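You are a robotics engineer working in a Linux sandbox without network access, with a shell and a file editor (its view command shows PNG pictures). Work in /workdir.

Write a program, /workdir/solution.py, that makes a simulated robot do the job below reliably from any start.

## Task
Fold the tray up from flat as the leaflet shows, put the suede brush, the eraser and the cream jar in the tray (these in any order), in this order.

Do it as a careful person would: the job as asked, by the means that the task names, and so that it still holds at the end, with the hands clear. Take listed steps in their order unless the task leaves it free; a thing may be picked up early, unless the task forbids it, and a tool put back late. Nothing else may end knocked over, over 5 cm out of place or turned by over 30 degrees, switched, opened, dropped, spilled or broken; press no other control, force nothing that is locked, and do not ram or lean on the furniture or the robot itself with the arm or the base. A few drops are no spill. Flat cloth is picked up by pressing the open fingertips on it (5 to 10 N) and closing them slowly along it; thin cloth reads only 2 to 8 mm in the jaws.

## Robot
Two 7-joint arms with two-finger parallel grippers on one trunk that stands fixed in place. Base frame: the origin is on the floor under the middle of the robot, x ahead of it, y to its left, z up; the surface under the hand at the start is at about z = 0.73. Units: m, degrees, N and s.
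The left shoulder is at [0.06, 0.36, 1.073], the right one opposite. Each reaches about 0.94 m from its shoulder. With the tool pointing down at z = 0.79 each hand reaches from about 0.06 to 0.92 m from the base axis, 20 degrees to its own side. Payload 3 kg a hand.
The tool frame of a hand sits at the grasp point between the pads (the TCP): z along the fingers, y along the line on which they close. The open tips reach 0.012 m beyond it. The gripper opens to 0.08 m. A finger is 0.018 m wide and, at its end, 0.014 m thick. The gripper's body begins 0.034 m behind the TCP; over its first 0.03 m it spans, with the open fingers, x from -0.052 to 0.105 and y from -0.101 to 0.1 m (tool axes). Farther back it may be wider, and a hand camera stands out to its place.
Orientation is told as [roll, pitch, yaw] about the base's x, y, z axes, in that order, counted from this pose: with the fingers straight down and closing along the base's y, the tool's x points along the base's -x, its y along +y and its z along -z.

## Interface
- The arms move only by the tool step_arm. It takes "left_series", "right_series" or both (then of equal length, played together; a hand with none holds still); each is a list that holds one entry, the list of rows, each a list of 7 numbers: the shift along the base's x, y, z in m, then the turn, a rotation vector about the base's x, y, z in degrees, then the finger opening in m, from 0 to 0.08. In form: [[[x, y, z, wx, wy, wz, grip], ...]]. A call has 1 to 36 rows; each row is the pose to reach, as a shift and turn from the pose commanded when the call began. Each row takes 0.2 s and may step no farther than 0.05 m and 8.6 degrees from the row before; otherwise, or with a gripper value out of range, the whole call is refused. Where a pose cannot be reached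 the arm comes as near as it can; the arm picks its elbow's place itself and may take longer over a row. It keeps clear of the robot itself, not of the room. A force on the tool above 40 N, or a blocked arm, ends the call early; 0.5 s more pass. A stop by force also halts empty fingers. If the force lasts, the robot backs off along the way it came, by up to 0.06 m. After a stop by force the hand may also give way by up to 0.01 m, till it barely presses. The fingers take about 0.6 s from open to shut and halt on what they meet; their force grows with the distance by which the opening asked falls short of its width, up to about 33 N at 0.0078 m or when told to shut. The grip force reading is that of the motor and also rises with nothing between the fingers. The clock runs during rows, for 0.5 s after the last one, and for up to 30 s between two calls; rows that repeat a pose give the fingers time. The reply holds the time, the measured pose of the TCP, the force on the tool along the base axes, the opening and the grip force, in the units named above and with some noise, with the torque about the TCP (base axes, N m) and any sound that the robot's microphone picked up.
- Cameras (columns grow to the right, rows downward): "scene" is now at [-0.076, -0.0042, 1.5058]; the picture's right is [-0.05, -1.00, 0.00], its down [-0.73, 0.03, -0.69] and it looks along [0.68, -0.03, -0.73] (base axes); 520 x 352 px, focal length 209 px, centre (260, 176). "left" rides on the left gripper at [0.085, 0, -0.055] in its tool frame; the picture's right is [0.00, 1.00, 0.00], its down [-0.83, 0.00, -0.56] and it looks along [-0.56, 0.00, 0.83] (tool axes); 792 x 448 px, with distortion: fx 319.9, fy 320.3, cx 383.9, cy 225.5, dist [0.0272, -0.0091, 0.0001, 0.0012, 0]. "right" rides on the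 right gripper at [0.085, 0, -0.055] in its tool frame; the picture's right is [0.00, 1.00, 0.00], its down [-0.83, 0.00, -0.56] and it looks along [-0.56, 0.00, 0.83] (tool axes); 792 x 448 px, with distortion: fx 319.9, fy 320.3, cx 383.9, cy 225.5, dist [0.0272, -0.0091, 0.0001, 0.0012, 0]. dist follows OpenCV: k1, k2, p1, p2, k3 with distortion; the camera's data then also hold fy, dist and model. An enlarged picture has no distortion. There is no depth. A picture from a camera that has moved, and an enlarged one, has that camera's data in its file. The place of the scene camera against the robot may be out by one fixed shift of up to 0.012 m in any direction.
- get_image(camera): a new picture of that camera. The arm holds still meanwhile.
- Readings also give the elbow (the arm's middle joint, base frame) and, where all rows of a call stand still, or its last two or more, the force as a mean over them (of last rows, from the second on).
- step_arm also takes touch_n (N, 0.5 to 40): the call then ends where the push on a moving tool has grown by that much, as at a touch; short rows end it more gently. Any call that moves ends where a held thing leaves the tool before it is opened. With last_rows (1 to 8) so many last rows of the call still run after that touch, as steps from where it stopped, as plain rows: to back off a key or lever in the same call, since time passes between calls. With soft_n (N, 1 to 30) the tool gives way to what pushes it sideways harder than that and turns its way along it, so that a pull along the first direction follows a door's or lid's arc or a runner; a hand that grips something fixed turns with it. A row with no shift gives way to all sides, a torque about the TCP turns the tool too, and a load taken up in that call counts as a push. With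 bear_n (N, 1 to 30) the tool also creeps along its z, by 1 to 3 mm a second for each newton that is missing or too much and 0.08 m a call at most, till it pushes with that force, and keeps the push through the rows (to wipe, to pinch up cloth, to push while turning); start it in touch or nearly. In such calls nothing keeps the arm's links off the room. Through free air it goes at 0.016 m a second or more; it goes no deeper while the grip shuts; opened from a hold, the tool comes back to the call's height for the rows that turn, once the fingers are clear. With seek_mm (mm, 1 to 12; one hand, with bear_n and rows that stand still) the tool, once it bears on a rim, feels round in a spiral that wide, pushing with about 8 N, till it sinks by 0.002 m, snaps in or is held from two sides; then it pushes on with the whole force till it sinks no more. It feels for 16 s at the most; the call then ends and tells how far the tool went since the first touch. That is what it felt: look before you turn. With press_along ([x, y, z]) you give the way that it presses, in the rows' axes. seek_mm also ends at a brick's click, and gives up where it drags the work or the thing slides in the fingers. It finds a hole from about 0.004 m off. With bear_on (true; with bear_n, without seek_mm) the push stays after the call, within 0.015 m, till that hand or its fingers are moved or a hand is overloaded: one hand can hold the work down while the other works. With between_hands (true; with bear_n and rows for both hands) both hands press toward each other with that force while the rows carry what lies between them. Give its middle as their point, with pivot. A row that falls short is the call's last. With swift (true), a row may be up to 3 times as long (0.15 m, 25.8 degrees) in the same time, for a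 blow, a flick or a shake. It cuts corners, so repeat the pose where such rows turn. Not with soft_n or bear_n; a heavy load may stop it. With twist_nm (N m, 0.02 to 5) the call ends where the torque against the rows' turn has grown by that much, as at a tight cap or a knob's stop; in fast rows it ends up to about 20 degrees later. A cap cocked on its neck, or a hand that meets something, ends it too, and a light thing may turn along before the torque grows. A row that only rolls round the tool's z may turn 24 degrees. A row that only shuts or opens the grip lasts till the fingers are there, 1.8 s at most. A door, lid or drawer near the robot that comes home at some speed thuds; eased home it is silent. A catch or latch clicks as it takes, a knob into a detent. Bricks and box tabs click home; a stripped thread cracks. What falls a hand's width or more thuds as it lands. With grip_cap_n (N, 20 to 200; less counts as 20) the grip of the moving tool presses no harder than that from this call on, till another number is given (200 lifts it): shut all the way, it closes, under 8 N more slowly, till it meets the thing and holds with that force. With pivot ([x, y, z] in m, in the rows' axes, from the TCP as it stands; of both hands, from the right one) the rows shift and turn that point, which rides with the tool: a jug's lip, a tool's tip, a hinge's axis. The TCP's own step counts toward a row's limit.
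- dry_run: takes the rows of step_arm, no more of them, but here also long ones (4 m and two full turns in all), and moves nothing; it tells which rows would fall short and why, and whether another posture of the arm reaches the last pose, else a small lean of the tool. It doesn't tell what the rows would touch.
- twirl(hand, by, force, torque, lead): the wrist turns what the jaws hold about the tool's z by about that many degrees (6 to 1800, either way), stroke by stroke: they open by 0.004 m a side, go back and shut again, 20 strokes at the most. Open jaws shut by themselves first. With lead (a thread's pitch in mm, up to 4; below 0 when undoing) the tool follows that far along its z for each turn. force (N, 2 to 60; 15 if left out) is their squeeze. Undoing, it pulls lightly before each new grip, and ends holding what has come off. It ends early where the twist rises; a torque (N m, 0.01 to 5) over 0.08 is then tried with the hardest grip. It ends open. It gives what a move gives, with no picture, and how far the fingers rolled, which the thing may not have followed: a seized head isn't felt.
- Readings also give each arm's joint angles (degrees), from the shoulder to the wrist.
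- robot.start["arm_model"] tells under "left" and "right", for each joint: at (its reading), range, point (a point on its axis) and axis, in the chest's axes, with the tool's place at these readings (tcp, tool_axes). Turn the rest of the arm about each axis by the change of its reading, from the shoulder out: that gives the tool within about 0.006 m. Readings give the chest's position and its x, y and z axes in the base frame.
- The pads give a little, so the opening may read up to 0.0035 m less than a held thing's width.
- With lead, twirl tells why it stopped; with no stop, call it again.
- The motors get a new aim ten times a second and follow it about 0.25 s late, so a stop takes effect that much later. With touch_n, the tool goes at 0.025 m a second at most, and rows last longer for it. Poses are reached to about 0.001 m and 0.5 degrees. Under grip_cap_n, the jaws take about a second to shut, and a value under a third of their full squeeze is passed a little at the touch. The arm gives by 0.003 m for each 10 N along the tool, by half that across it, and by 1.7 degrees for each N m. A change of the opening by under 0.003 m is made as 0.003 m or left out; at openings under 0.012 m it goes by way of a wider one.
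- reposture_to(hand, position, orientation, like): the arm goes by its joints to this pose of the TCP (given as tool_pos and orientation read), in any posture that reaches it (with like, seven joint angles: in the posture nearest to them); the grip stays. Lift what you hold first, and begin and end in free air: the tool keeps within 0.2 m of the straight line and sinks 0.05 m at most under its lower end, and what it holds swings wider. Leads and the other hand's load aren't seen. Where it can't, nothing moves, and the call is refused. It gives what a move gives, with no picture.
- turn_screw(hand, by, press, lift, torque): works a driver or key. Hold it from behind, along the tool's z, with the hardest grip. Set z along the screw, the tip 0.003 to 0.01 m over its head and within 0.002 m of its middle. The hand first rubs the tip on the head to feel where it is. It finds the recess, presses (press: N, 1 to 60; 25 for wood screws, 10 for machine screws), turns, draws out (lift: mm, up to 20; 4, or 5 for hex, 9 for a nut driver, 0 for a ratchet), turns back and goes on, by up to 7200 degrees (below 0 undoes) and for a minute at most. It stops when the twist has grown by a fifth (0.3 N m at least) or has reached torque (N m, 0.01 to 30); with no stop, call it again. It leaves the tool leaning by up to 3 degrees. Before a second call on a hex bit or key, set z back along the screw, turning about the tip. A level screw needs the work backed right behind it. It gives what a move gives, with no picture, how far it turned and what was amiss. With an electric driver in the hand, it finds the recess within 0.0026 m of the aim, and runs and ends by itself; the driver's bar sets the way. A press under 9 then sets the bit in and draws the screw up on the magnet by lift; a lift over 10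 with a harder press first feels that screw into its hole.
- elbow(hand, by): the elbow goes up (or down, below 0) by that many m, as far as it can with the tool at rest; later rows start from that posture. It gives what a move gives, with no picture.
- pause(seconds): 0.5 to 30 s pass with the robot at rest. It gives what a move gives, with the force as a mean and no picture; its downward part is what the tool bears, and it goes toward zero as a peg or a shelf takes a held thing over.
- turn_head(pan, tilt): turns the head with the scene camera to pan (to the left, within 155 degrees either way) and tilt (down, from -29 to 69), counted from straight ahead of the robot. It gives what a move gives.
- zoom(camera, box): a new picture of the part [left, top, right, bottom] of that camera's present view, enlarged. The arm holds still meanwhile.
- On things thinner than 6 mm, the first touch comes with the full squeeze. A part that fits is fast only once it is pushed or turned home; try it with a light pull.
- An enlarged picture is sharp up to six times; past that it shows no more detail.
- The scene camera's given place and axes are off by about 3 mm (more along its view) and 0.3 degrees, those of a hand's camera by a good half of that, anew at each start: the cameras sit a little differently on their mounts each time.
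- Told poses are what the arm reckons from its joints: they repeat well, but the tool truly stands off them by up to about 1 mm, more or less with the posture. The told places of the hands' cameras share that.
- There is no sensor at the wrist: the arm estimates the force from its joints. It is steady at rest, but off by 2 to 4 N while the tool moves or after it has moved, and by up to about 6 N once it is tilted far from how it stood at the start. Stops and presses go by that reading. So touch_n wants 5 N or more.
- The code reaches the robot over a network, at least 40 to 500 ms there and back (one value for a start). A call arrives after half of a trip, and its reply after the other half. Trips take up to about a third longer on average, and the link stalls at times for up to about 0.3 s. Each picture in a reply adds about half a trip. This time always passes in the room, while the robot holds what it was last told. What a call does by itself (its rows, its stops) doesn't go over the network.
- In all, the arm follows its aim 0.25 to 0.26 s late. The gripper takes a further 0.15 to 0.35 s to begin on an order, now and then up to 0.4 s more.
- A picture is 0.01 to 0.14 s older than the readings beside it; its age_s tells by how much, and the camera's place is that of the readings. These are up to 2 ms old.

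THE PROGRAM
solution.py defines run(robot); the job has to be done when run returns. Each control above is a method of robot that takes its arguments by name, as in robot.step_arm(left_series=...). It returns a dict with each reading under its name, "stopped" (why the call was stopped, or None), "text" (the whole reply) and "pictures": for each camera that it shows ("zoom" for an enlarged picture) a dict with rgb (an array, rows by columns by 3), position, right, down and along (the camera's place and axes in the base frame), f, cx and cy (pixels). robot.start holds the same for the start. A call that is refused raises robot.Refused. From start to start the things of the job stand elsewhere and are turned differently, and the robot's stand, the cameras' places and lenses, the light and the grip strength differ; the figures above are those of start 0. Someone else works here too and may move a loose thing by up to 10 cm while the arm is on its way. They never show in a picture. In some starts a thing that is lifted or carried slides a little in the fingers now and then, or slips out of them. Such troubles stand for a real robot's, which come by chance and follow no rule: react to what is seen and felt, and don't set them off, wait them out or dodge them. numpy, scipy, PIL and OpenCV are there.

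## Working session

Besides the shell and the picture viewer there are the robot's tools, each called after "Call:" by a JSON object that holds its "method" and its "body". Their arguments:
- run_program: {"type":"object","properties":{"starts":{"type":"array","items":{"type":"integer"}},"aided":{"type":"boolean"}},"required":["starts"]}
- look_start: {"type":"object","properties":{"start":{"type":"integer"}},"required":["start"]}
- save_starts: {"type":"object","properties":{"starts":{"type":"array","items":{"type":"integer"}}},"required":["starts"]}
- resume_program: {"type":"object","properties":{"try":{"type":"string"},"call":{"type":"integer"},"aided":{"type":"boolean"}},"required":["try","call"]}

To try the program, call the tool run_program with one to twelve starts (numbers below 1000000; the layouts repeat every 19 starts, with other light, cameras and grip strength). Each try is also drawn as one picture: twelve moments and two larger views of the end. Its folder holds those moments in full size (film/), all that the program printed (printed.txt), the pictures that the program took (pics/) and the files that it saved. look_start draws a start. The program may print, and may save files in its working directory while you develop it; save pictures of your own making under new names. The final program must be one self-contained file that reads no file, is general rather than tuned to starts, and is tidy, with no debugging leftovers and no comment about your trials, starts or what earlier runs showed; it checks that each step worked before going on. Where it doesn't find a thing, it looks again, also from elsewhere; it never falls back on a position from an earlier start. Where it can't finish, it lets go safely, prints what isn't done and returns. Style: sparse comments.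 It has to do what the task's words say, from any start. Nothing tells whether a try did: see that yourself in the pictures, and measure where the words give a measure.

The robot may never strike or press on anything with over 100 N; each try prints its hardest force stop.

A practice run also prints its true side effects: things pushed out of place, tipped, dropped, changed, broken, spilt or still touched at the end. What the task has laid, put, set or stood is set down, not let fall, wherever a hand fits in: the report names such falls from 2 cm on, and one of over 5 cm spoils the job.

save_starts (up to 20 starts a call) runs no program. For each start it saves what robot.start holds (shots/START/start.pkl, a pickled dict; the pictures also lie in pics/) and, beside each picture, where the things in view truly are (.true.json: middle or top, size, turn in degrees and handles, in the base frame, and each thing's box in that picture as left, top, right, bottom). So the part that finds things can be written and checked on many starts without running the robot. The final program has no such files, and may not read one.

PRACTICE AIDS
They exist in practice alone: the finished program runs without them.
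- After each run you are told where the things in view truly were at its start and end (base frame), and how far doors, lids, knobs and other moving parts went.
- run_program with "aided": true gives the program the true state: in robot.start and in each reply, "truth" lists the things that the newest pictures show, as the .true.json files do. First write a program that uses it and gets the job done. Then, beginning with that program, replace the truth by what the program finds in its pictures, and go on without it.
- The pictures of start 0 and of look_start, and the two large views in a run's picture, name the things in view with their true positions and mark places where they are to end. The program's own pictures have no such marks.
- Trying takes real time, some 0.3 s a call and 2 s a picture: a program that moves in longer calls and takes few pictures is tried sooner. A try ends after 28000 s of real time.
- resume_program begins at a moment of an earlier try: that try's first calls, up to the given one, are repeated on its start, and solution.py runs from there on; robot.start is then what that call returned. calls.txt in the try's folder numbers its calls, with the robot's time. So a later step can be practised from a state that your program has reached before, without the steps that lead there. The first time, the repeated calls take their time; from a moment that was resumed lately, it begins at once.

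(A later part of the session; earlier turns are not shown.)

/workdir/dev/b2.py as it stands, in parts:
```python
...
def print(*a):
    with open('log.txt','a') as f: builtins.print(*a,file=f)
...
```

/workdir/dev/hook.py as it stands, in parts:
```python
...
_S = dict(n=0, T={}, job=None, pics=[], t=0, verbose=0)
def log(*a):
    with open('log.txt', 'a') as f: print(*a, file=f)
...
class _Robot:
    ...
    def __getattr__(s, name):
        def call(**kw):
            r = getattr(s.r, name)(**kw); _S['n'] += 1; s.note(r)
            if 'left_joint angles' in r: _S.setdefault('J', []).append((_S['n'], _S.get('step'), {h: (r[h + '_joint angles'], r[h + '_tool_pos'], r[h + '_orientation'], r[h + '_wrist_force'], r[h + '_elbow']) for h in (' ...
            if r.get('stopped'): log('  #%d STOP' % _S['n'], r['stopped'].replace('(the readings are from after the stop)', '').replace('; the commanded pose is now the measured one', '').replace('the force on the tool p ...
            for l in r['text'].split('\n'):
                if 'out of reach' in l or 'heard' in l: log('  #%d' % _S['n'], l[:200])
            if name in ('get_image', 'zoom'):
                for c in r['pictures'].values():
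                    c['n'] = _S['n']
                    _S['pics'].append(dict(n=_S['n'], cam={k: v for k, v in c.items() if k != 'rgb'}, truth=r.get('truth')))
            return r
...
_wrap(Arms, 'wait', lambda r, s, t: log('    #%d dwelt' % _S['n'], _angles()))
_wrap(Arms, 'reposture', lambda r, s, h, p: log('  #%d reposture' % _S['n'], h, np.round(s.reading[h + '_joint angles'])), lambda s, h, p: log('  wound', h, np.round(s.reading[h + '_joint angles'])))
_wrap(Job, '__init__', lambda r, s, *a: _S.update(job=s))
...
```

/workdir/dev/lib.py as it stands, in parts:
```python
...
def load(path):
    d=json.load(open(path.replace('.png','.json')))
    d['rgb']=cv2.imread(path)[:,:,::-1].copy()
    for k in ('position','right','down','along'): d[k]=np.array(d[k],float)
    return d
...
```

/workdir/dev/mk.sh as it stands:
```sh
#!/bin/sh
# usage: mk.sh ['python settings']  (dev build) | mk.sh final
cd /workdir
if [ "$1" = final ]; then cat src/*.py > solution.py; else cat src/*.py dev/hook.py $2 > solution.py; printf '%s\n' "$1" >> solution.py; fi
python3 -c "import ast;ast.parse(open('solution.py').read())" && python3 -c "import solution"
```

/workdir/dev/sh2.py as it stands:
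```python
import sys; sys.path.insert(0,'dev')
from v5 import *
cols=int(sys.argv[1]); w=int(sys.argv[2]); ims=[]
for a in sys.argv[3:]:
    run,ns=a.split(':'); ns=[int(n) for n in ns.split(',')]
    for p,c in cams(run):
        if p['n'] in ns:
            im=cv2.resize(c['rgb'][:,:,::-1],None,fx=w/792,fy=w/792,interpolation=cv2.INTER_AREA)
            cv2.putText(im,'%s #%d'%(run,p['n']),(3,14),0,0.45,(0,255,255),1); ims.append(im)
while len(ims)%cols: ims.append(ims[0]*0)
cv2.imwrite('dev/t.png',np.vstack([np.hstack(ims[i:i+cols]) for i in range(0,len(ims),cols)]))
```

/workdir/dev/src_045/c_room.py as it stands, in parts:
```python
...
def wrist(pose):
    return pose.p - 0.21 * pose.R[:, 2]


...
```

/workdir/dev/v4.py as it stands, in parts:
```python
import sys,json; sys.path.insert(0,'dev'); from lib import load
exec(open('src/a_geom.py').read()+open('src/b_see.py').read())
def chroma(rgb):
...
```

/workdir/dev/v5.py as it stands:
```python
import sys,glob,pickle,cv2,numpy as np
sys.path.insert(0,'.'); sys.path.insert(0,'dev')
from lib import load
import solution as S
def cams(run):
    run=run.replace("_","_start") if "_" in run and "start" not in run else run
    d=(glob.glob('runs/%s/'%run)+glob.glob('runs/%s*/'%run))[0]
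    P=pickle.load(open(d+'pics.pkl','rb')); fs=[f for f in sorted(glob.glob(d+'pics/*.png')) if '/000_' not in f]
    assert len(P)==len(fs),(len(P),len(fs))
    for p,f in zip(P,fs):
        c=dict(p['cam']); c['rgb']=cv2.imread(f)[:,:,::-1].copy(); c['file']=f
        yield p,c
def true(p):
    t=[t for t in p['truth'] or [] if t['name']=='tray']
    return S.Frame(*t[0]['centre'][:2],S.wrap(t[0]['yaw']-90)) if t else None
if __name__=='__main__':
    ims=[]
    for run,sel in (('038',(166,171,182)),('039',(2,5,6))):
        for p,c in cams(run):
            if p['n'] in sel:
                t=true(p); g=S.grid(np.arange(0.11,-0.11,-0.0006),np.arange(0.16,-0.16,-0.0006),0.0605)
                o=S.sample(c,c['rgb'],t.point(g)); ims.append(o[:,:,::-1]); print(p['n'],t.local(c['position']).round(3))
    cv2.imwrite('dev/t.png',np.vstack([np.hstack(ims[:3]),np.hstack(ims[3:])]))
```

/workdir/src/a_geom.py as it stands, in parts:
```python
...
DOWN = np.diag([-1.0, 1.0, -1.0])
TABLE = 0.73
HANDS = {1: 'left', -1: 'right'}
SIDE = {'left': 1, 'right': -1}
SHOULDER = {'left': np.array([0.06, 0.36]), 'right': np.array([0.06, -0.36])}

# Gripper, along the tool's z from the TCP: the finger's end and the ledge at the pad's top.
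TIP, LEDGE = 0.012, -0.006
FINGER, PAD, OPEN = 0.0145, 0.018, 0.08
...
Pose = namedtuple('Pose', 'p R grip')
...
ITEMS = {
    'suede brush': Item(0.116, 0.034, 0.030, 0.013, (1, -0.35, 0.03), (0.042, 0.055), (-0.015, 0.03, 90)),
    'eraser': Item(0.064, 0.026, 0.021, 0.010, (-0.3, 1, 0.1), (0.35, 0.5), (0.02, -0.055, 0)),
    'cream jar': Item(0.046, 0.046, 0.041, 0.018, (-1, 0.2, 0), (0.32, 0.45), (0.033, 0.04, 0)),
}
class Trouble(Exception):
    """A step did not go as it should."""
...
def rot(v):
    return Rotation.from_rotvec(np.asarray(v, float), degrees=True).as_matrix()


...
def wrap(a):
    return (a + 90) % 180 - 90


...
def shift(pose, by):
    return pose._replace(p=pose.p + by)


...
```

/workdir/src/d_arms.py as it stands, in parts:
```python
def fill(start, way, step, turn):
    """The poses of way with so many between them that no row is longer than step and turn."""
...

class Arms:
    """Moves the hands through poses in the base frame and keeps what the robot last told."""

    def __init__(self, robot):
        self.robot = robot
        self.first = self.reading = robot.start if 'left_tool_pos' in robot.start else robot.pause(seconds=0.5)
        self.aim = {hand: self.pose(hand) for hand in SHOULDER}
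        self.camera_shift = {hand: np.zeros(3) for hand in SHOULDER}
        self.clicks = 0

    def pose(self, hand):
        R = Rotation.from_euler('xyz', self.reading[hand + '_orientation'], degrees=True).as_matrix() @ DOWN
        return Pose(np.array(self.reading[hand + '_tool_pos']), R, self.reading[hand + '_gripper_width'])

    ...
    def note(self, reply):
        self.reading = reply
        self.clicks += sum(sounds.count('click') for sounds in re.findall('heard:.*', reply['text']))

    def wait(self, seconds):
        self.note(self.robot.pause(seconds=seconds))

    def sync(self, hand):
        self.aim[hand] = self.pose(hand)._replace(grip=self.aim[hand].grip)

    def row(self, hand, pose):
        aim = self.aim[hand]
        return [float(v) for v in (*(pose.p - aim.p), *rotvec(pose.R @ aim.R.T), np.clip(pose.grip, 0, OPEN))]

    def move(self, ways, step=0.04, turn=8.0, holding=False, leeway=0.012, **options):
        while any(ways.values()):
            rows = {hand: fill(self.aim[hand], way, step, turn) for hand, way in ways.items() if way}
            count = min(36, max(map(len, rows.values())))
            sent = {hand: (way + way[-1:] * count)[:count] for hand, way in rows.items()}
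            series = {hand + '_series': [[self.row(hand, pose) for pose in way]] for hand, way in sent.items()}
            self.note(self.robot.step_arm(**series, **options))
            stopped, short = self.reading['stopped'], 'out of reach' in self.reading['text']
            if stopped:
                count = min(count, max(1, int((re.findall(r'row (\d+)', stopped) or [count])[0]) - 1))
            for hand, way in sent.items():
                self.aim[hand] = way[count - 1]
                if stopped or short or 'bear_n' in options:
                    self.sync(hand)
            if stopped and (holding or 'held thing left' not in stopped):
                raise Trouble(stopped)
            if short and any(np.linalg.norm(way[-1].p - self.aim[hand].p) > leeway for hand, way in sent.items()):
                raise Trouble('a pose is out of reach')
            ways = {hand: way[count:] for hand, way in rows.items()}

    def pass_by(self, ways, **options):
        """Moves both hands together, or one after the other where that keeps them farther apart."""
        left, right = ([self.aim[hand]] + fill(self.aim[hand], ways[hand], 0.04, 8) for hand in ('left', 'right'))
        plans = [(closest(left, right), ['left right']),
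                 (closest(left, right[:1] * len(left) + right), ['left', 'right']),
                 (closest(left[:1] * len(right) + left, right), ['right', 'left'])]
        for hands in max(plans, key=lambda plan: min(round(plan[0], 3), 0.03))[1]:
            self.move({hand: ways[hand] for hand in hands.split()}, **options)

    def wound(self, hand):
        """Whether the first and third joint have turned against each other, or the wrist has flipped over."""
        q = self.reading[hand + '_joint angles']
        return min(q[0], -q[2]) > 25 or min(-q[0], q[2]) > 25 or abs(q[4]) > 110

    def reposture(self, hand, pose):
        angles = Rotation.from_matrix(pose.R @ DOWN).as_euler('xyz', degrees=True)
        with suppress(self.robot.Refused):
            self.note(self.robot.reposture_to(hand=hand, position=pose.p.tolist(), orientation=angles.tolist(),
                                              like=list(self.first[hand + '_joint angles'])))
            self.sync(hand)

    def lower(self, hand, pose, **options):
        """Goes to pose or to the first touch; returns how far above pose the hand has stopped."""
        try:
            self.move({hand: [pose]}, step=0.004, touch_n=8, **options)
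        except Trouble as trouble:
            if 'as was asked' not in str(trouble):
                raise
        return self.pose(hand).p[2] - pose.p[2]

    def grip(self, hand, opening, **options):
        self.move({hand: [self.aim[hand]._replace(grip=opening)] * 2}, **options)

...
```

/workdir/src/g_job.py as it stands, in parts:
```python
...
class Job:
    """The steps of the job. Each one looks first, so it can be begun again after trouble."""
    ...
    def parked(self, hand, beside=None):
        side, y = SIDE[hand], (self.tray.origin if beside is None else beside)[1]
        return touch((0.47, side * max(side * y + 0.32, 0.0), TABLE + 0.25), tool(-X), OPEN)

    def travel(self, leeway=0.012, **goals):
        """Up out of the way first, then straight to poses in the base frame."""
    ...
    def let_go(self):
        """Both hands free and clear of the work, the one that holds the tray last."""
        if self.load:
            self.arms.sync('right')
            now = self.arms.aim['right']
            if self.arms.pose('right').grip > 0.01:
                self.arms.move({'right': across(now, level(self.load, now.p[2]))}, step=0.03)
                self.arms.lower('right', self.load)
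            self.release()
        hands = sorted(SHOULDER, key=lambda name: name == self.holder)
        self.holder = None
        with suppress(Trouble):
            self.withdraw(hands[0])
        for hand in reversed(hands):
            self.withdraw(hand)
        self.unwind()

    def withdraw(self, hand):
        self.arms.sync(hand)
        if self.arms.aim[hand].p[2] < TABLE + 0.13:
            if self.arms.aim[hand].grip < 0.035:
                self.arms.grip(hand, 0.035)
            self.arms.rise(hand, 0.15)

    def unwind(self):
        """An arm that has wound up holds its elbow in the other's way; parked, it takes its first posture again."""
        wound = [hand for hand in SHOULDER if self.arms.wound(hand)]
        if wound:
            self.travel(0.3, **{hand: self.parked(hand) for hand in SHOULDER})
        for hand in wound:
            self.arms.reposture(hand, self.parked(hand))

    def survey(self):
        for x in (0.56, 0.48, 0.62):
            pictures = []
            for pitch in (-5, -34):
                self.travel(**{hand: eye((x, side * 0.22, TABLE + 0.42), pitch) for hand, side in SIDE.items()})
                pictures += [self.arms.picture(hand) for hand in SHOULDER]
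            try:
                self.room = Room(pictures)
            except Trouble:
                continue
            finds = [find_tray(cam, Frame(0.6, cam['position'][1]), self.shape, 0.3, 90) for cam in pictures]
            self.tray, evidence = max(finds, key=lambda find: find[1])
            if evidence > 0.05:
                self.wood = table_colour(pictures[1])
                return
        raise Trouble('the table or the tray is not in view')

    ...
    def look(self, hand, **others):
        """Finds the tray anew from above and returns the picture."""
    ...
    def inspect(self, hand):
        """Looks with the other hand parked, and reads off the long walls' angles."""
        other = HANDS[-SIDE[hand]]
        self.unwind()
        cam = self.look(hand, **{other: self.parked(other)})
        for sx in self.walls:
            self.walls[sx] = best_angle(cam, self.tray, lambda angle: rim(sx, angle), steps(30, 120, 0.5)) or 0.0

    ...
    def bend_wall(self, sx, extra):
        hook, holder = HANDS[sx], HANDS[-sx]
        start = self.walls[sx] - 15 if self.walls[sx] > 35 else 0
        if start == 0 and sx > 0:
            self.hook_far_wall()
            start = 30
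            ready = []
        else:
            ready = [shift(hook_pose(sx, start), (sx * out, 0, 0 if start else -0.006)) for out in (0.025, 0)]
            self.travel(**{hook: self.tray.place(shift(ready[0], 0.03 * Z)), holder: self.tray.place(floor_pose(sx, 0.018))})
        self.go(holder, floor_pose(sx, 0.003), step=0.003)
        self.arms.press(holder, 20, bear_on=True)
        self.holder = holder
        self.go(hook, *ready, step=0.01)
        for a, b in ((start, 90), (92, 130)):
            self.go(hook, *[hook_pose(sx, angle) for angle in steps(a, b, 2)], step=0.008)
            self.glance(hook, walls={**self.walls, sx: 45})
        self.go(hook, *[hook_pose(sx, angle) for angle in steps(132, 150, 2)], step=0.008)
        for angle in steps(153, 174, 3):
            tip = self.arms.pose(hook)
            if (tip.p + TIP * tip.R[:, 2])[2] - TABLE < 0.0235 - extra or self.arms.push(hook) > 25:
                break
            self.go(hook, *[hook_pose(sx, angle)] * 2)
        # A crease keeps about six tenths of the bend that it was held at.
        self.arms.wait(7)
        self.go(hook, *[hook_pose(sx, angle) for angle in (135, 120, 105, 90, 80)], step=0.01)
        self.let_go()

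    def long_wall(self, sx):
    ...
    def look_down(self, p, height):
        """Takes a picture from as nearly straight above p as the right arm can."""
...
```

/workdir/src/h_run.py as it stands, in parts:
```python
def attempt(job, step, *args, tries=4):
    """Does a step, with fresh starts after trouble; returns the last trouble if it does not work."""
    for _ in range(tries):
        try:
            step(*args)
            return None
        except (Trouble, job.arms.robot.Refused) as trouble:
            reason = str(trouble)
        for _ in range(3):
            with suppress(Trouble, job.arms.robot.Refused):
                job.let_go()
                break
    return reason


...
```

```bash
cd /workdir; python3 - <<'E'
def sub(f,a,b):
    s=open(f).read(); assert s.count(a)==1,(f,a,s.count(a)); open(f,'w').write(s.replace(a,b))
s=open('src/d_arms.py').read()
a=s.index('    def move('); b=s.index('    def pass_by')
s=s[:a]+'''    def move(self, ways, step=0.04, turn=8.0, holding=False, leeway=0.012, **options):
        swings = 3
        while any(ways.values()):
            rows = {hand: fill(self.aim[hand], way, step, turn) for hand, way in ways.items() if way}
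            count = min(36, max(map(len, rows.values())))
            sent = {hand: (way + way[-1:] * count)[:count] for hand, way in rows.items()}
            series = {hand + '_series': [[self.row(hand, pose) for pose in way]] for hand, way in sent.items()}
            self.note(self.robot.step_arm(**series, **options))
            stopped, short = self.reading['stopped'], ''.join(re.findall('out of reach.*', self.reading['text']))
            for hand, way in sent.items():
                self.aim[hand] = way[-1]
                if stopped or short or 'bear_n' in options:
                    self.sync(hand)
            if stopped:
                if holding or 'held thing left' not in stopped:
                    raise Trouble(stopped)
                count = max(1, rows_done(stopped, count))
            elif 'other arm' in short and swings:
                # A lower elbow leans farther out and turns the left wrist away from the right one.
                swings, count = swings - 1, rows_done(short, count)
                self.note(self.robot.elbow(hand='left', by=-0.015))
            elif short and any(np.linalg.norm(way[-1].p - self.aim[hand].p) > leeway for hand, way in sent.items()):
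                raise Trouble('a pose is out of reach')
            ways = {hand: way[count:] for hand, way in rows.items()}

'''+s[b:]
a=s.index('    def wound'); b=s.index('    def lower')
s=s[:a]+'''    def reposture(self, hand, pose):
        """Undoes what the first and third joint have turned against each other, and a flip of the wrist."""
        q, like = self.reading[hand + '_joint angles'], POSTURE[hand]
        if abs(q[0] - q[2] - like[0] + like[2]) > 18 or abs(q[4]) > 60:
            angles = Rotation.from_matrix(pose.R @ DOWN).as_euler('xyz', degrees=True)
            with suppress(self.robot.Refused):
                self.note(self.robot.reposture_to(hand=hand, position=pose.p.tolist(), orientation=angles.tolist(), like=like))
                self.sync(hand)

'''+s[b:]
s=s.replace('''class Arms:''','''def rows_done(text, count):
    """How many rows had run before the one that a reply complains of."""
    return int((re.findall(r'row (\\d+)', text) or [count])[0]) - 1


class Arms:''')
s=s.replace("self.first = self.reading =","self.reading =")
open('src/d_arms.py','w').write(s)
sub('src/a_geom.py',"\n# Gripper, along","""# Joint angles of a parked arm; from these the left elbow comes to lean outward, clear of the right arm.
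POSTURE = {'left': [-43, -10, 25, 140, 10, 50, -20], 'right': [15, -5, 15, 137, 0, 50, 30]}

# Gripper, along""")
s=open('src/g_job.py').read()
a=s.index('    def unwind'); b=s.index('    def survey')
s=s[:a]+'''    def rest(self):
        self.let_go()
        self.travel(0.3, **{hand: self.parked(hand) for hand in SHOULDER})
        for hand in SHOULDER:
            self.arms.reposture(hand, self.parked(hand))

'''+s[b:]
open('src/g_job.py','w').write(s)
sub('src/g_job.py',"            self.withdraw(hand)\n        self.unwind()\n","            self.withdraw(hand)\n")
sub('src/g_job.py','''        other = HANDS[-SIDE[hand]]
        self.unwind()
        cam = self.look(hand, **{other: self.parked(other)})
''','''        self.rest()
        cam = self.look(hand)
''')
sub('src/g_job.py','''            self.let_go()
            self.look(worker, **''','''            self.rest()
            self.look(worker, **''')
sub('src/h_run.py',"job.let_go()","job.rest()")
s=open('dev/hook.py').read()
s='\n'.join(l for l in s.split('\n') if "'reposture'" not in l)
s=s.replace("            if r.get('stopped')","            if name in ('reposture_to', 'elbow'): log('  #%d' % _S['n'], name, kw['hand'], np.round(r[kw['hand'] + '_joint angles']))\n            if r.get('stopped')")
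open('dev/hook.py','w').write(s)
E
sed -n '/fetch_tray/,$p' runs/047_start22/log.txt | grep -v "^    #" | sed "s,| [bfl][wb][=e].*,," | cut -c1-150 | head -90
```

```text
#217 t=528 == fetch_tray ()
  spot (0.436 0.200 -10.2) edge (0.331 0.000 -0.2)
#221 t=538 == put ('suede brush',)
#221 t=538 == check ()
  #223 find r0.12 (0.436 0.199 -10.1) q0.148 err [-1 -1] -0.1 
#223 t=542 == fetch_tray ()
  #225 suede brush (0.686 -0.173 -76.2) base 0.01 err [0 0] -1 (0.755, 0)
  #225 eraser (0.608 -0.187 -86.1) base 0.01 err [2 0] -0 (0.75, 0)
  #225 cream jar (0.519 -0.209 13.1) base 0.01 err [-3  3] -88 (0.76, 0)
  #227 suede brush (0.685 -0.174 -75.7) base 0.01 err [-1  1] -1 (0.755, 0)
  #227 eraser (0.607 -0.188 -85.2) base 0.01 err [1 0] 1 (0.75, 0)
  #227 cream jar (0.533 -0.201 -71.6) base 0.01 err [  3 -12] 7 (0.76, 0)
  grasp [0.    0.    0.025] heading 180 tilt 0 0.06
  #229 suede brush (0.685 -0.171 -75.7) base 0.01 err [3 0] -1 (0.755, 0)
  #229 eraser (0.617 -0.186 -85.5) base 0.01 err [ 2 -9] 1 (0.75, 0)
  #229 cream jar (0.531 -0.208 77.9) base 0.01 err [-4 -9] -23 (0.76, 0)
  slot [-0.017  0.03   0.028] heading 90
  #235 find r0.10 (0.438 0.204 -10.3) q0.140 err [0 5] -0.3 
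#238 t=574 == check ()
  #241 find r0.12 (0.436 0.200 -10.1) q0.146 err [-1  0] -0.1 
  #241 suede brush (0.424 0.232 78.9) base 0.00 err [-1  1] -1 (0.748, 0)
#241 t=580 == put ('eraser',)
#241 t=580 == fetch_tray ()
  #243 eraser (0.608 -0.188 -86.2) base 0.01 err [1 0] -0 (0.75, 0)
  #243 cream jar (0.518 -0.207 0.0) base 0.01 err [0 4] 79 (0.76, 0)
  grasp [0.    0.    0.022] heading 180 tilt 0 0.052
  #245 eraser (0.608 -0.184 -84.6) base 0.01 err [5 0] 1 (0.75, 0)
  #245 cream jar (0.538 -0.218 54.2) base 0.01 err [-15 -13] -47 (0.76, 0)
  slot [ 0.022 -0.055  0.028] heading -0
  #249 STOP stopped in row 4 (right hand): the held thing left the tool
  #249 TROUBLE Trouble('stopped in row 4 (right hand): the held thing left the tool; the commanded pose is now the measured one') 
#251 t=600 == put ('eraser',)
#251 t=600 == check ()
  #253 find r0.12 (0.436 0.200 -10.1) q0.164 err [0 0] -0.1 
  #253 suede brush (0.424 0.231 79.2) base 0.00 err [-1  1] -1 (0.748, 0)
#253 t=604 == fetch_tray ()
  #255 eraser (0.604 -0.185 -73.6) base 0.01 err [2 1] 1 (0.75, 0)
  #255 cream jar (0.519 -0.210 13.6) base 0.01 err [-3  4] -87 (0.76, 0)
  #257 eraser (0.604 -0.186 -75.1) base 0.01 err [1 0] -0 (0.75, 0)
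  #257 cream jar (0.518 -0.208 0.0) base 0.01 err [-1  5] 79 (0.76, 0)
  grasp [0.    0.    0.022] heading 180 tilt 0 0.052
  #259 eraser (0.604 -0.182 -76.0) base 0.01 err [ 5 -1] -1 (0.75, 0)
  #259 cream jar (0.539 -0.217 58.6) base 0.01 err [-14 -14] -42 (0.76, 0)
  slot [ 0.022 -0.055  0.028] heading -0
  #265 find r0.10 (0.494 0.195 1.0) q0.032 err [57  5] 11.0 
  #268 find r0.12 (0.436 0.198 -10.1) q0.221 err [ 0 -2] -0.1 
  #270 STOP stopped in row 6 (right hand): the held thing left the tool
  #270 TROUBLE Trouble('stopped in row 6 (right hand): the held thing left the tool; the commanded pose is now the measured one') 
#272 t=645 == put ('cream jar',)
#272 t=645 == check ()
  #274 find r0.12 (0.437 0.200 -10.1) q0.145 err [0 0] -0.1 
  #274 suede brush (0.424 0.232 79.4) base 0.00 err [-1  1] -1 (0.748, 0)
#274 t=648 == fetch_tray ()
  #276 cream jar (0.525 -0.207 60.6) base 0.01 err [-2 -2] -40 (0.76, 0)
  grasp [0.   0.   0.03] heading -45 tilt 0 0.072
  #278 eraser (0.559 -0.044 -87.4) base 0.00 err [ 21 -15] -0 (0.74, 180)
  #278 cream jar (0.527 -0.205 45.0) base 0.01 err [ 0 -5] -56 (0.76, 0)
  slot [0.031 0.04  0.028] heading -0
  #284 find r0.10 (0.436 0.200 -10.2) q0.028 err [-1  0] -0.2 
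  #285 STOP stopped in row 21 (right hand): the force on the tool changed by as much as was asked; the commanded pose now lies on the row's line, as f
#287 t=677 == check ()
  #290 find r0.12 (0.437 0.200 -10.1) q0.134 err [0 0] -0.1 
  #290 suede brush (0.424 0.232 79.7) base 0.00 err [0 1] -0 (0.748, 0)
  #290 cream jar (0.472 0.236 0.0) base 0.00 err [1 0] -75 (0.753, 0)
#290 t=681 == put ('suede brush',)
#290 t=681 == put ('eraser',)
#290 t=681 == fetch_tray ()
  #294 cream jar (0.473 0.240 -51.6) base 0.01 err [5 0] 53 (0.753, 0)
  #302 suede brush (0.424 0.232 79.9) base 0.00 err [0 1] -0 (0.748, 0)
  #302 cream jar (0.475 0.229 41.3) base 0.00 err [-5 -4] -34 (0.753, 0)
  #302 TROUBLE Trouble('the eraser is not in view') 
#302 t=710 == put ('eraser',)
#302 t=710 == check ()
  #304 find r0.12 (0.437 0.200 -10.2) q0.128 err [0 0] -0.2 
  #304 suede brush (0.424 0.232 79.7) base 0.00 err [-1  1] -0 (0.748, 0)
  #304 cream jar (0.473 0.235 71.6) base 0.00 err [ 1 -1] -3 (0.753, 0)
#304 t=714 == fetch_tray ()
  #308 cream jar (0.473 0.240 -46.3) base 0.01 err [5 0] 59 (0.753, 0)
  #316 suede brush (0.424 0.232 81.3) base 0.00 err [0 1] 1 (0.748, 0)
  #316 cream jar (0.476 0.229 47.4) base 0.00 err [-5 -6] -28 (0.753, 0)
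  #316 TROUBLE Trouble('the eraser is not in view') 
#316 t=742 == put ('cream jar',)
#316 t=742 == check ()
  #318 find r0.12 (0.436 0.200 -10.1) q0.120 err [-1  0] -0.1 
  #318 suede brush (0.424 0.232 79.9) base 0.00 err [-1  1] -0 (0.748, 0)
  #318 cream jar (0.473 0.235 71.6) base 0.00 err [ 0 -1] -3 (0.753, 0)
#318 t=747 == put ('suede brush',)
#318 t=747 == put ('eraser',)
#318 t=747 == fetch_tray ()
  #322 cream jar (0.472 0.240 -49.0) base 0.01 err [4 1] 56 (0.753, 0)
```

```bash
cd /workdir; python3 dev/sh2.py 2 700 047_22:265,278,284,292,294,300
```

```text
(no output)
```

View /workdir/dev/t.png

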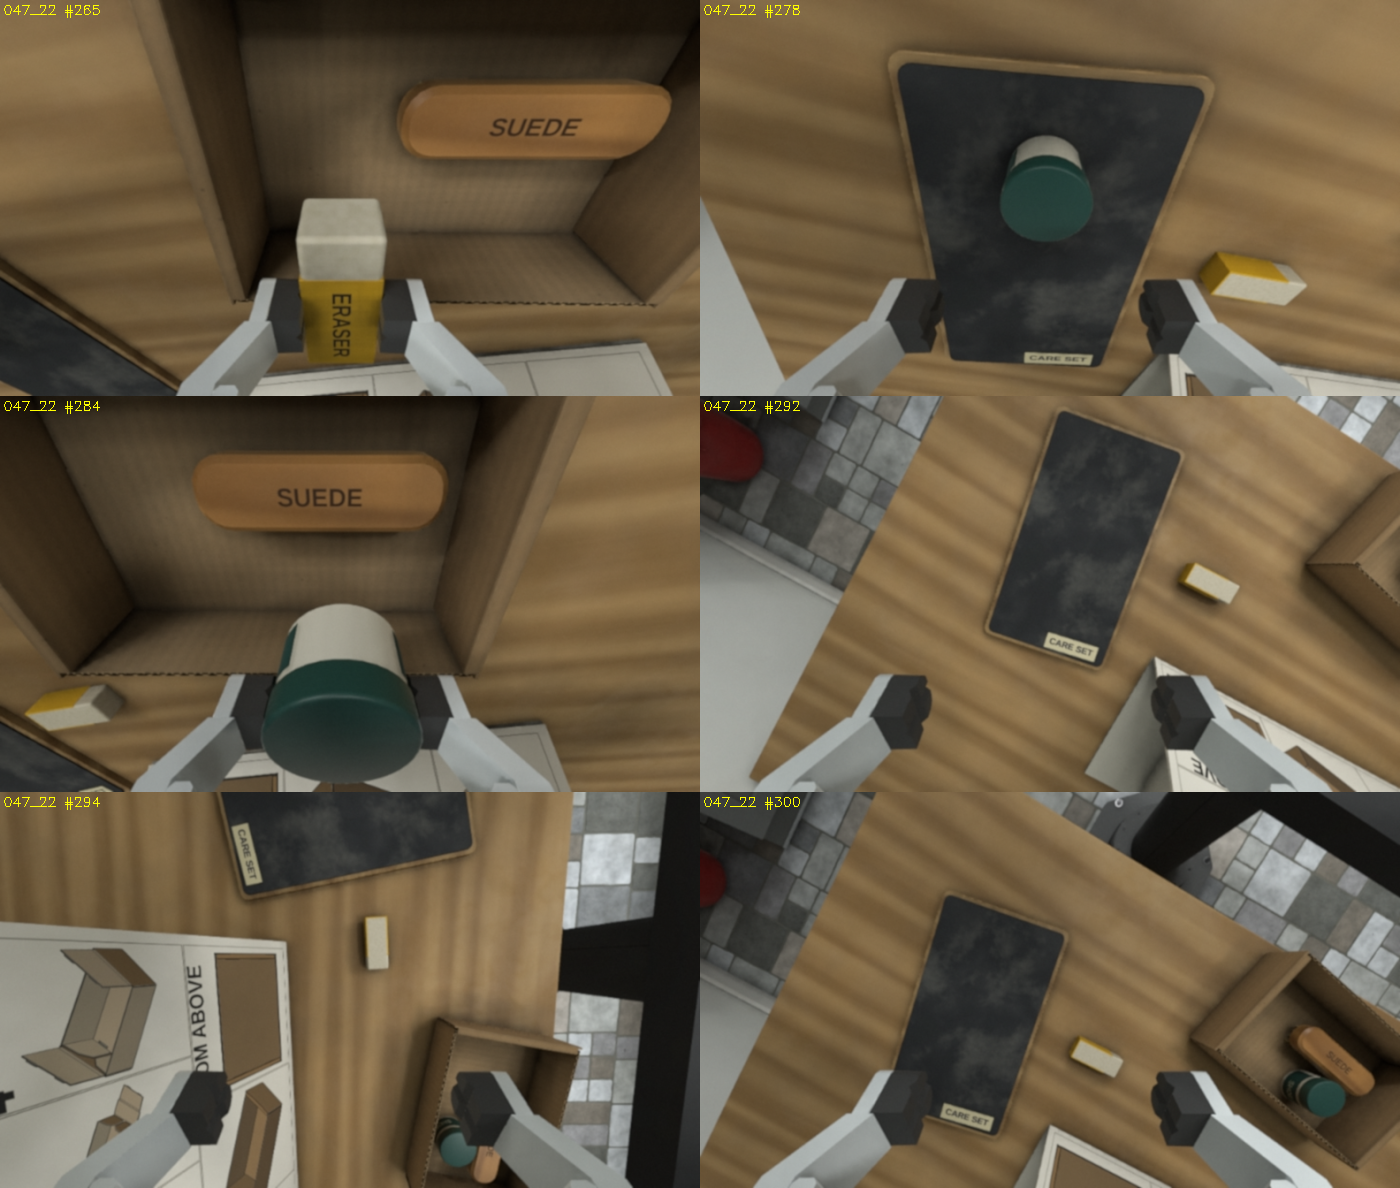

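```bash
cd /workdir; grep -E "== (put|fetch|check)" runs/047_start34/log.txt | head -4; grep -l "held thing left.*\|TROUBLE" runs/047*/log.txt; grep TROUBLE runs/047_start{10,13,30,35,39}/log.txt | cut -c1-140; python3 - <<'E'
import pickle
P=pickle.load(open('/workdir/runs/047_start22/pics.pkl','rb'))
print([t for t in P[-3]['truth'] if t['name'] in ('eraser','cream jar','suede brush')])
E
cat > dev/x1.py <<'E'
def x1(robot):
    job = Job(robot); a = job.arms; job.walls.update({1: 90, -1: 90}); job.closed |= {1, -1}
    job.survey()
    spots = {'suede brush': (0.53, -0.16), 'eraser': (0.66, -0.15), 'cream jar': (0.76, -0.13)}
    job.look_down(np.array([0.65, -0.3, TABLE]), 0.38)
    for roll, z in ((65, 0.09), (85, 0.12), (-80, 0.13)):
        for name, item in ITEMS.items():
            t = _S['T'][name]; c = np.array(t['centre'])
            if c[2] < 0.7: continue
            try:
                R = rot(wrap(t['yaw']) * Z) @ DOWN
                pose = Pose(c + 0.003 * Z, R, 0.07)
                job.travel(right=shift(pose, 0.08 * Z)); a.lower('right', pose); a.grip('right', 0.0, grip_cap_n=25)
                a.move({'right': [shift(a.aim['right'], 0.12 * Z)]})
                p = np.array([*spots[name], TABLE + z])
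                a.move({'right': [Pose(p + 0.04 * Z, DOWN, 0), Pose(p, rot(roll * X) @ DOWN, 0)]}, leeway=0.1)
                a.grip('right', OPEN); a.wait(1.5)
                a.move({'right': [shift(a.aim['right'], 0.08 * Z), Pose(p + 0.1 * Z, DOWN, OPEN)]}, leeway=0.1)
            except Trouble as e:
                log(name, e); job.let_go()
        job.look_down(np.array([0.64, -0.2, TABLE]), 0.38)
        for name in ITEMS:
            t = _S['T'][name]; log(name, t['centre'], t.get('tilt'), t['yaw'])
            if t['centre'][2] > 0.7: job.look_down(np.array([*t['centre'][:2], TABLE]), 0.25)
E
sh dev/mk.sh "MAIN=x1; STRICT=False" dev/x1.py
```

```text
#206 t=459 == fetch_tray ()
#210 t=467 == put ('suede brush',)
#210 t=467 == check ()
#212 t=470 == fetch_tray ()
runs/047_start10/log.txt
runs/047_start13/log.txt
runs/047_start19/log.txt
runs/047_start21/log.txt
runs/047_start22/log.txt
runs/047_start24/log.txt
runs/047_start30/log.txt
runs/047_start34/log.txt
runs/047_start35/log.txt
runs/047_start39/log.txt
runs/047_start4/log.txt
runs/047_start56/log.txt
runs/047_start10/log.txt:  #248 TROUBLE Trouble('the eraser is not between the fingers') | bw=89 fw=90 lbe=90 lfe=90 liw=89 low=90 lwt=91 rb
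runs/047_start13/log.txt:  #71 TROUBLE Trouble('a pose is out of reach') | bw=94 fw=30 lbe=-38 rbe=-38
runs/047_start13/log.txt:  #82 TROUBLE Trouble('a pose is out of reach') | bw=94 fw=32 lbe=-36 rbe=-36
runs/047_start13/log.txt:  #93 TROUBLE Trouble('a pose is out of reach') | bw=93 fw=34 lbe=-36 rbe=-36
runs/047_start13/log.txt:  #181 TROUBLE Trouble('a pose is out of reach') | bw=89 fw=90 lbe=89 lfe=90 rbe=88 rfe=88
runs/047_start13/log.txt:  #293 TROUBLE Trouble('the fingers have met something on the way to the suede brush') | bw=89 fw=90 lbe=90 lfe=90 
runs/047_start35/log.txt:  #135 TROUBLE Trouble('stopped in row 8 (right hand): the force on the tool passed its limit at 40 N (the readings
[{'name': 'suede brush', 'centre': [0.425, 0.232, 0.748], 'size': [0.116, 0.034, 0.03], 'yaw': 80.0, 'tilt': 0, 'foot_top_z': [0.733, 0.763]}, {'name': 'eraser', 'centre': [0.573, -0.022, 0.74], 'size': [0.064, 0.026, 0.021], 'yaw': -87.0, 'tilt': 180, 'foot_top_z': [0.73, 0.751]}, {'name': 'cream jar', 'centre': [0.472, 0.235, 0.753], 'size': [0.046, 0.046, 0.041], 'yaw': 75.0, 'tilt': 0, 'foot_top_z': [0.733, 0.774]}]
```

Call:
{"method": "resume_program", "body": {"try": "047_start34", "call": 210, "aided": true}}

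```text
start 34: the program ran to its end; ended at 695 s after 101 calls; force stops 1, the hardest at 69 N; side effects: parcel eraser was dropped, not set down; parcel cream was dropped, not set down; parcel brush was dropped, not set down; suede brush was let fall 6 cm into its place; eraser was let fall 16 cm into its place; cream jar was let fall 10 cm into its place; picture: runs/049_start34/film.png
truly, at the start (base frame, m): tray middle [0.606, 0.078, 0.731], turned -79.0 degrees; suede brush middle [0.721, -0.301, 0.755], turned 110.0 degrees; tray inside top [0.61, 0.079, 0.733], turned -79.0 degrees; eraser middle [0.644, -0.323, 0.75], turned 99.0 degrees; cream jar middle [0.561, -0.348, 0.76], turned 106.0 degrees; small black work board middle [0.649, -0.322, 0.735], turned 106.0 degrees; tray right inner wall middle [0.644, -0.125, 0.731], turned to 0.0 degrees (shut 90.0, open 0.0); tray front wall middle [0.507, 0.059, 0.731], turned to 0.0 degrees (shut 90.0, open 0.0); tray right wall top middle [0.638, -0.094, 0.731], turned to 0.0 degrees (shut 90.0, open 0.0); tray right front ear middle [0.535, -0.08, 0.731], turned to 0.0 degrees (shut 90.0, open 0.0); tray left front ear middle [0.481, 0.199, 0.731], turned to 0.0 degrees (shut 90.0, open 0.0); tray right outer wall middle [0.632, -0.062, 0.731], turned to 0.0 degrees (shut 90.0, open 0.0); tray left outer wall middle [0.579, 0.218, 0.731], turned to 0.0 degrees (shut 90.0, open 0.0); tray right back ear middle [0.73, -0.043, 0.731], turned to 0.0 degrees (shut 90.0, open 0.0); tray left wall top middle [0.573, 0.25, 0.731], turned to 0.0 degrees (shut 90.0, open 0.0); tray left inner wall middle [0.567, 0.281, 0.731], turned to 0.0 degrees (shut 90.0, open 0.0)
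truly, at the end (base frame, m): tray middle [0.583, 0.065, 0.731], turned -90.0 degrees; suede brush middle [0.53, -0.097, 0.745], turned -174.0 degrees; tray inside top [0.587, 0.065, 0.733], turned -90.0 degrees; eraser middle [0.628, -0.213, 0.749], turned -41.0 degrees; cream jar middle [0.755, -0.178, 0.75], turned -130.0 degrees; small black work board middle [0.649, -0.322, 0.735], turned 106.0 degrees; tray right back ear middle [0.623, -0.045, 0.76], turned to 89.6 degrees (shut 90.0, open 0.0); tray right wall top middle [0.583, -0.046, 0.79], turned to 90.2 degrees (shut 90.0, open 0.0); tray right outer wall middle [0.583, -0.049, 0.761], turned to 89.5 degrees (shut 90.0, open 0.0); tray right inner wall middle [0.583, -0.042, 0.761], turned to 89.1 degrees (shut 90.0, open 0.0); tray right front ear middle [0.544, -0.045, 0.759], turned to 89.6 degrees (shut 90.0, open 0.0); tray left wall top middle [0.583, 0.175, 0.79], turned to 89.4 degrees (shut 90.0, open 0.0); tray left outer wall middle [0.583, 0.178, 0.761], turned to 89.5 degrees (shut 90.0, open 0.0); tray left inner wall middle [0.583, 0.171, 0.761], turned to 89.9 degrees (shut 90.0, open 0.0); tray back wall middle [0.655, 0.065, 0.761], turned to 89.4 degrees (shut 90.0, open 0.0); tray front wall middle [0.512, 0.065, 0.761], turned to 90.3 degrees (shut 90.0, open 0.0)
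truly, parts that move: tray right inner wall turns from 90 (shut) to 0 (open) degrees: 0 at the start, 0 to 107.6 on the way, 89.1 at the end; tray front wall turns from 90 (shut) to 0 (open) degrees: 0 at the start, -0.7 to 157.7 on the way, 90.3 at the end; tray right wall top turns from 90 (shut) to 0 (open) degrees: 0 at the start, 0 to 98.5 on the way, 90.2 at the end; tray right front ear turns from 90 (shut) to 0 (open) degrees: 0 at the start, -68.3 to 150.8 on the way, 89.6 at the end; tray left front ear turns from 90 (shut) to 0 (open) degrees: 0 at the start, -68.3 to 151 on the way, 89.6 at the end; tray right outer wall turns from 90 (shut) to 0 (open) degrees: 0 at the start, 0 to 90.4 on the way, 89.5 at the end; tray left outer wall turns from 90 (shut) to 0 (open) degrees: 0 at the start, 0 to 90.4 on the way, 89.5 at the end; tray right back ear turns from 90 (shut) to 0 (open) degrees: 0 at the start, -68 to 149.9 on the way, 89.6 at the end
```

```bash
cd /workdir; awk '/put \(.eraser/{f=1} f' runs/047_start10/log.txt | sed "s,| [bfl][wb][=e].*,," | cut -c1-130 | head -30; echo; awk '/put \(.suede/{f=1} f' runs/047_start13/log.txt | sed "s,| [bfl][wb][=e].*,," | cut -c1-130 | head -24
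```

```text
#241 t=608 == put ('eraser',)
#241 t=608 == fetch_tray ()
    #242 l[-121  295  250] F[-1  2  1] w80 r[ 336 -361  151] F[0 0 2] w80 
  #243 eraser (0.633 -0.275 73.3) base 0.01 err [0 0] -1 (0.75, 0)
  grasp [0.    0.    0.022] heading -0 tilt 0 0.052
    #244 r[ 296 -375   90] F[ 1 -1  0] w52 
  #245 eraser (0.633 -0.271 74.5) base 0.01 err [4 0] 0 (0.75, 0)
  #245 cream jar (0.559 -0.278 41.0) base 0.01 err [-14 -15] -40 (0.76, 0)
    #246 r[ 296 -375   65] F[ 0 -1  1] w52 
    #247 r[ 296 -375   20] F[-1 -1  1] w52 
    #248 r[ 296 -375   20] F[-1  0  2] w0 
  #248 TROUBLE Trouble('the eraser is not between the fingers') 
    #249 r[ 296 -375   20] F[-1  0  2] w11 
    #250 r[ 295 -376  108] F[ 0 -1  0] w11 
    #251 r[ 295 -375  108] F[ 0 -1  0] w35 
    #252 r[ 295 -375  138] F[0 0 1] w35 
#252 t=634 == put ('eraser',)
#252 t=634 == check ()
  #254 find r0.12 (0.483 0.178 -20.2) q0.186 err [ 0 -1] -0.2 
  #254 suede brush (0.477 0.212 69.6) base 0.00 err [-1  0] -0 (0.748, 0)
#254 t=637 == fetch_tray ()
    #255 l[-121  295  249] F[0 1 1] w80 r[ 337 -361  152] F[0 0 1] w80 
  #256 eraser (0.703 -0.258 74.4) base 0.01 err [1 0] 0 (0.75, 0)
    #257 l[-122  295  250] F[0 0 1] w80 r[ 363 -293  151] F[0 0 2] w80 
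  #258 eraser (0.702 -0.259 74.5) base 0.01 err [0 0] 0 (0.75, 0)
  #258 cream jar (0.546 -0.266 -8.9) base 0.01 err [-4 -1] -90 (0.76, 0)
  grasp [0.    0.    0.022] heading -0 tilt 0 0.052
    #259 r[ 356 -337   91] F[ 1 -1  2] w52 
  #260 eraser (0.703 -0.255 74.4) base 0.01 err [4 0] 0 (0.75, 0)
    #261 r[ 356 -336   66] F[-1 -1  0] w52 

#283 t=653 == put ('suede brush',)
#283 t=653 == check ()
  #285 find r0.12 (0.481 0.181 -19.2) q0.191 err [1 1] -0.2 
  #285 cream jar (0.518 -0.106 -71.6) base 0.01 err [-3 -6] 61 (0.76, 0)
#285 t=656 == fetch_tray ()
    #286 l[-113  300  250] F[ 1 -1 -2] w79 r[ 330 -288  280] F[-2  2  0] w80 
  #287 suede brush (0.637 -0.214 48.9) base 0.01 err [0 0] -2 (0.755, 0)
  #287 eraser (0.581 -0.159 39.8) base 0.01 err [ 2 -1] -0 (0.75, 0)
  #287 cream jar (0.527 -0.101 74.9) base 0.01 err [ 6 -9] 28 (0.76, 0)
    #288 l[-113  300  250] F[ 0  0 -3] w79 r[ 318 -309  150] F[-1  4 -1] w80 
  #289 suede brush (0.636 -0.214 49.8) base 0.01 err [0 1] -1 (0.755, 0)
  #289 eraser (0.580 -0.159 39.6) base 0.01 err [ 1 -1] -0 (0.75, 0)
  grasp [0.    0.    0.025] heading -0 tilt 0 0.06
    #290 r[ 277 -322   93] F[0 2 1] w60 
  #291 suede brush (0.638 -0.211 49.8) base 0.01 err [3 1] -1 (0.755, 0)
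  #291 eraser (0.582 -0.158 39.8) base 0.01 err [ 3 -1] -0 (0.75, 0)
    #292 r[ 276 -322   69] F[-1  2  1] w60 
  #293 STOP stopped in row 10 (right hand): the force on the tool changed by as much as was asked; the commanded pose now lies on 
  #293 TROUBLE Trouble('the fingers have met something on the way to the suede brush') 
    #294 r[ 277 -322  138] F[0 2 0] w60 
#294 t=673 == put ('suede brush',)
#294 t=673 == check ()
  #296 find r0.12 (0.481 0.181 -19.3) q0.186 err [1 1] -0.3 
  #296 cream jar (0.519 -0.106 -71.6) base 0.01 err [-3 -7] 61 (0.76, 0)
```

```bash
cd /workdir; awk '/#294 t=673 == put/{f=1} f' runs/047_start13/log.txt | sed "s,| [bfl][wb][=e].*,," | cut -c1-130 | head -16; python3 - <<'E'
import pickle,numpy as np
for n,s,j in pickle.load(open('/workdir/runs/047_start13/joints.pkl','rb')):
    if 290<=n<=294 or 301<=n<=306: print(n,j['right'][1],j['right'][3],np.round(j['right'][0]))
E
grep -v "^    #" runs/049_start34/log.txt | cut -c1-120 | tail -52
```

```text
#294 t=673 == put ('suede brush',)
#294 t=673 == check ()
  #296 find r0.12 (0.481 0.181 -19.3) q0.186 err [1 1] -0.3 
  #296 cream jar (0.519 -0.106 -71.6) base 0.01 err [-3 -7] 61 (0.76, 0)
#296 t=676 == fetch_tray ()
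    #297 l[-114  299  250] F[-1 -2 -2] w79 r[ 318 -308  151] F[-3  2 -3] w78 
  #298 suede brush (0.612 -0.194 49.6) base 0.01 err [0 2] -1 (0.755, 0)
  #298 eraser (0.580 -0.159 39.6) base 0.01 err [ 1 -1] -0 (0.75, 0)
    #299 l[-114  300  250] F[-1 -1 -2] w79 r[ 275 -278  151] F[-1  0 -1] w78 
  #300 suede brush (0.612 -0.194 50.6) base 0.01 err [0 1] -0 (0.755, 0)
  #300 eraser (0.580 -0.158 38.7) base 0.01 err [2 0] -1 (0.75, 0)
  #300 cream jar (0.525 -0.096 -79.2) base 0.01 err [ 9 -5] 54 (0.76, 0)
  grasp [-0.041  0.     0.025] heading -0 tilt 0 0.06
    #301 r[ 233 -350   93] F[0 1 1] w60 
  #302 suede brush (0.615 -0.191 50.6) base 0.01 err [5 1] -0 (0.755, 0)
  #302 eraser (0.584 -0.155 39.8) base 0.00 err [6 0] -0 (0.75, 0)
290 [0.6368, -0.2136, 0.8352] [0.1, 2.1, 1.1] [  9.  28.   5. 117.  -5.  34. -32.]
292 [0.6364, -0.2135, 0.8107] [-1.0, 1.6, 1.3] [ 10.  31.   4. 117.  -5.  32. -32.]
293 [0.6371, -0.2127, 0.7825] [0.6, 2.2, 2.0] [ 10.  35.   4. 116.  -6.  29. -32.]
294 [0.6365, -0.2138, 0.8796] [-0.5, 2.0, 0.0] [  9.  23.   6. 118.  -4.  39. -33.]
301 [0.5865, -0.2257, 0.8349] [0.1, 0.9, 1.4] [  4.  22.  10. 128.  -7.  30. -32.]
303 [0.5867, -0.2251, 0.8109] [0.2, -0.5, 1.8] [  5.  26.   9. 128.  -8.  28. -31.]
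304 [0.5859, -0.2257, 0.765] [0.5, 1.9, 1.0] [  6.  32.   7. 126. -10.  23. -30.]
305 [0.5864, -0.2255, 0.7654] [0.0, 2.4, 0.8] [  6.  32.   7. 126. -10.  23. -30.]
306 [0.586, -0.226, 0.8356] [0.3, 2.8, -1.2] [  4.  22.  10. 128.  -7.  30. -32.]
#0 t=467 == survey ()
  #2 find r0.30 (0.698 -0.079 -74.3) q0.004 err [ 113 -140] -75.3 | bw=89 fw=90 lbe=90 lfe=90 liw=90 low=90 lwt=89 rbe=9
  #3 find r0.30 (0.585 0.058 2.3) q0.021 err [ 2 -1] 1.3 | bw=89 fw=90 lbe=90 lfe=90 liw=90 low=90 lwt=89 rbe=90 rfe=90 
  #5 find r0.30 (0.585 0.057 0.1) q0.074 err [ 2 -2] -0.9 | bw=89 fw=90 lbe=90 lfe=90 liw=90 low=90 lwt=89 rbe=90 rfe=90
  #6 find r0.30 (0.584 0.059 1.4) q0.081 err [1 0] 0.4 | bw=89 fw=90 lbe=90 lfe=90 liw=90 low=90 lwt=89 rbe=90 rfe=90 ri
  #8 suede brush (0.721 -0.303 -72.1) base 0.01 err [-2  0] -2 (0.755, 0)
  #8 eraser (0.644 -0.324 -81.9) base 0.01 err [-1  0] -1 (0.75, 0)
  #8 cream jar (0.559 -0.350 0.0) base 0.01 err [-2  2] 74 (0.76, 0)
  #32 heard: thud
  #34 eraser (0.663 -0.113 -16.4) base 0.00 err [0 1] 1 (0.743, 90)
suede brush [0.53, -0.097, 0.745] 180 -174.0
  #36 eraser (0.658 -0.111 -16.3) base 0.00 err [6 1] 1 (0.743, 90)
eraser [0.664, -0.112, 0.743] 90 163.0
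  #38 eraser (0.662 -0.113 -17.5) base 0.00 err [1 1] -1 (0.743, 90)
cream jar [0.738, -0.025, 0.75] 180 173.0
  #39 right hand out of reach, approached as far as the arm can: row 7 (row 7: the arm is stretched; short by 0.007 m an
  #40 eraser (0.663 -0.113 -16.7) base 0.00 err [1 1] 0 (0.743, 90)
  #42 STOP stopped in row 8 (right hand): the force on the tool changed by as much as was asked; the commanded pose now 
  #56 heard: thud
  #66 eraser (0.632 -0.213 -49.4) base 0.01 err [1 1] -1 (0.749, 92)
suede brush [0.53, -0.097, 0.745] 180 -174.0
  #68 eraser (0.633 -0.216 -46.8) base 0.01 err [5 0] 1 (0.749, 92)
  #68 cream jar (0.647 -0.179 -30.7) base 0.00 err [ 0 -8] 89 (0.753, 88)
eraser [0.63, -0.213, 0.749] 92 -48.0
  #70 eraser (0.630 -0.213 -49.1) base 0.01 err [0 1] -1 (0.749, 92)
  #70 cream jar (0.651 -0.185 56.3) base 0.00 err [ 4 -2] -4 (0.753, 88)
cream jar [0.654, -0.183, 0.753] 88 -120.0
  #72 eraser (0.631 -0.213 -51.0) base 0.01 err [1 1] -3 (0.749, 92)
  #72 cream jar (0.653 -0.184 58.0) base 0.00 err [1 0] -2 (0.753, 88)
  #74 STOP stopped in row 8 (right hand): the force on the tool changed by as much as was asked; the commanded pose now 
  #77 STOP stopped in row 12 (right hand): FORCE 69 N 
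suede brush stopped in row 12 (right hand): the force on the tool passed its limit at 69 N (the readings are from after 
  #79 STOP stopped in row 14 (right hand): the force on the tool changed by as much as was asked; the commanded pose now
  #90 right hand out of reach, approached as far as the arm can: row 14 (row 14: the arm is stretched; short by 0.003 m 
  #91 heard: thud
  #95 eraser (0.630 -0.214 -42.5) base 0.00 err [2 0] -2 (0.749, 95)
  #95 cream jar (0.754 -0.180 26.6) base 0.00 err [2 1] -23 (0.75, 0)
suede brush [0.53, -0.097, 0.745] 180 -174.0
  #97 eraser (0.632 -0.216 -40.6) base 0.00 err [5 0] 0 (0.749, 95)
eraser [0.628, -0.213, 0.749] 95 -41.0
  #99 eraser (0.629 -0.213 -40.4) base 0.00 err [1 0] 1 (0.749, 95)
  #99 cream jar (0.752 -0.179 0.0) base 0.00 err [ 3 -1] -50 (0.75, 0)
cream jar [0.755, -0.178, 0.75] 0 -130.0
  #101 eraser (0.629 -0.212 -43.8) base 0.00 err [0 1] -3 (0.749, 95)
  #101 cream jar (0.754 -0.178 -45.0) base 0.00 err [ 0 -1] 85 (0.75, 0)
#101 t=695 cpu=7 END bw=89 fw=90 lbe=90 lfe=90 liw=90 low=90 lwt=89 rbe=90 rfe=90 riw=89 row=90 rwt=90
```

```bash
cd /workdir; python3 dev/sh2.py 2 700 049_34:34,36,40,72
```

```text
(no output)
```

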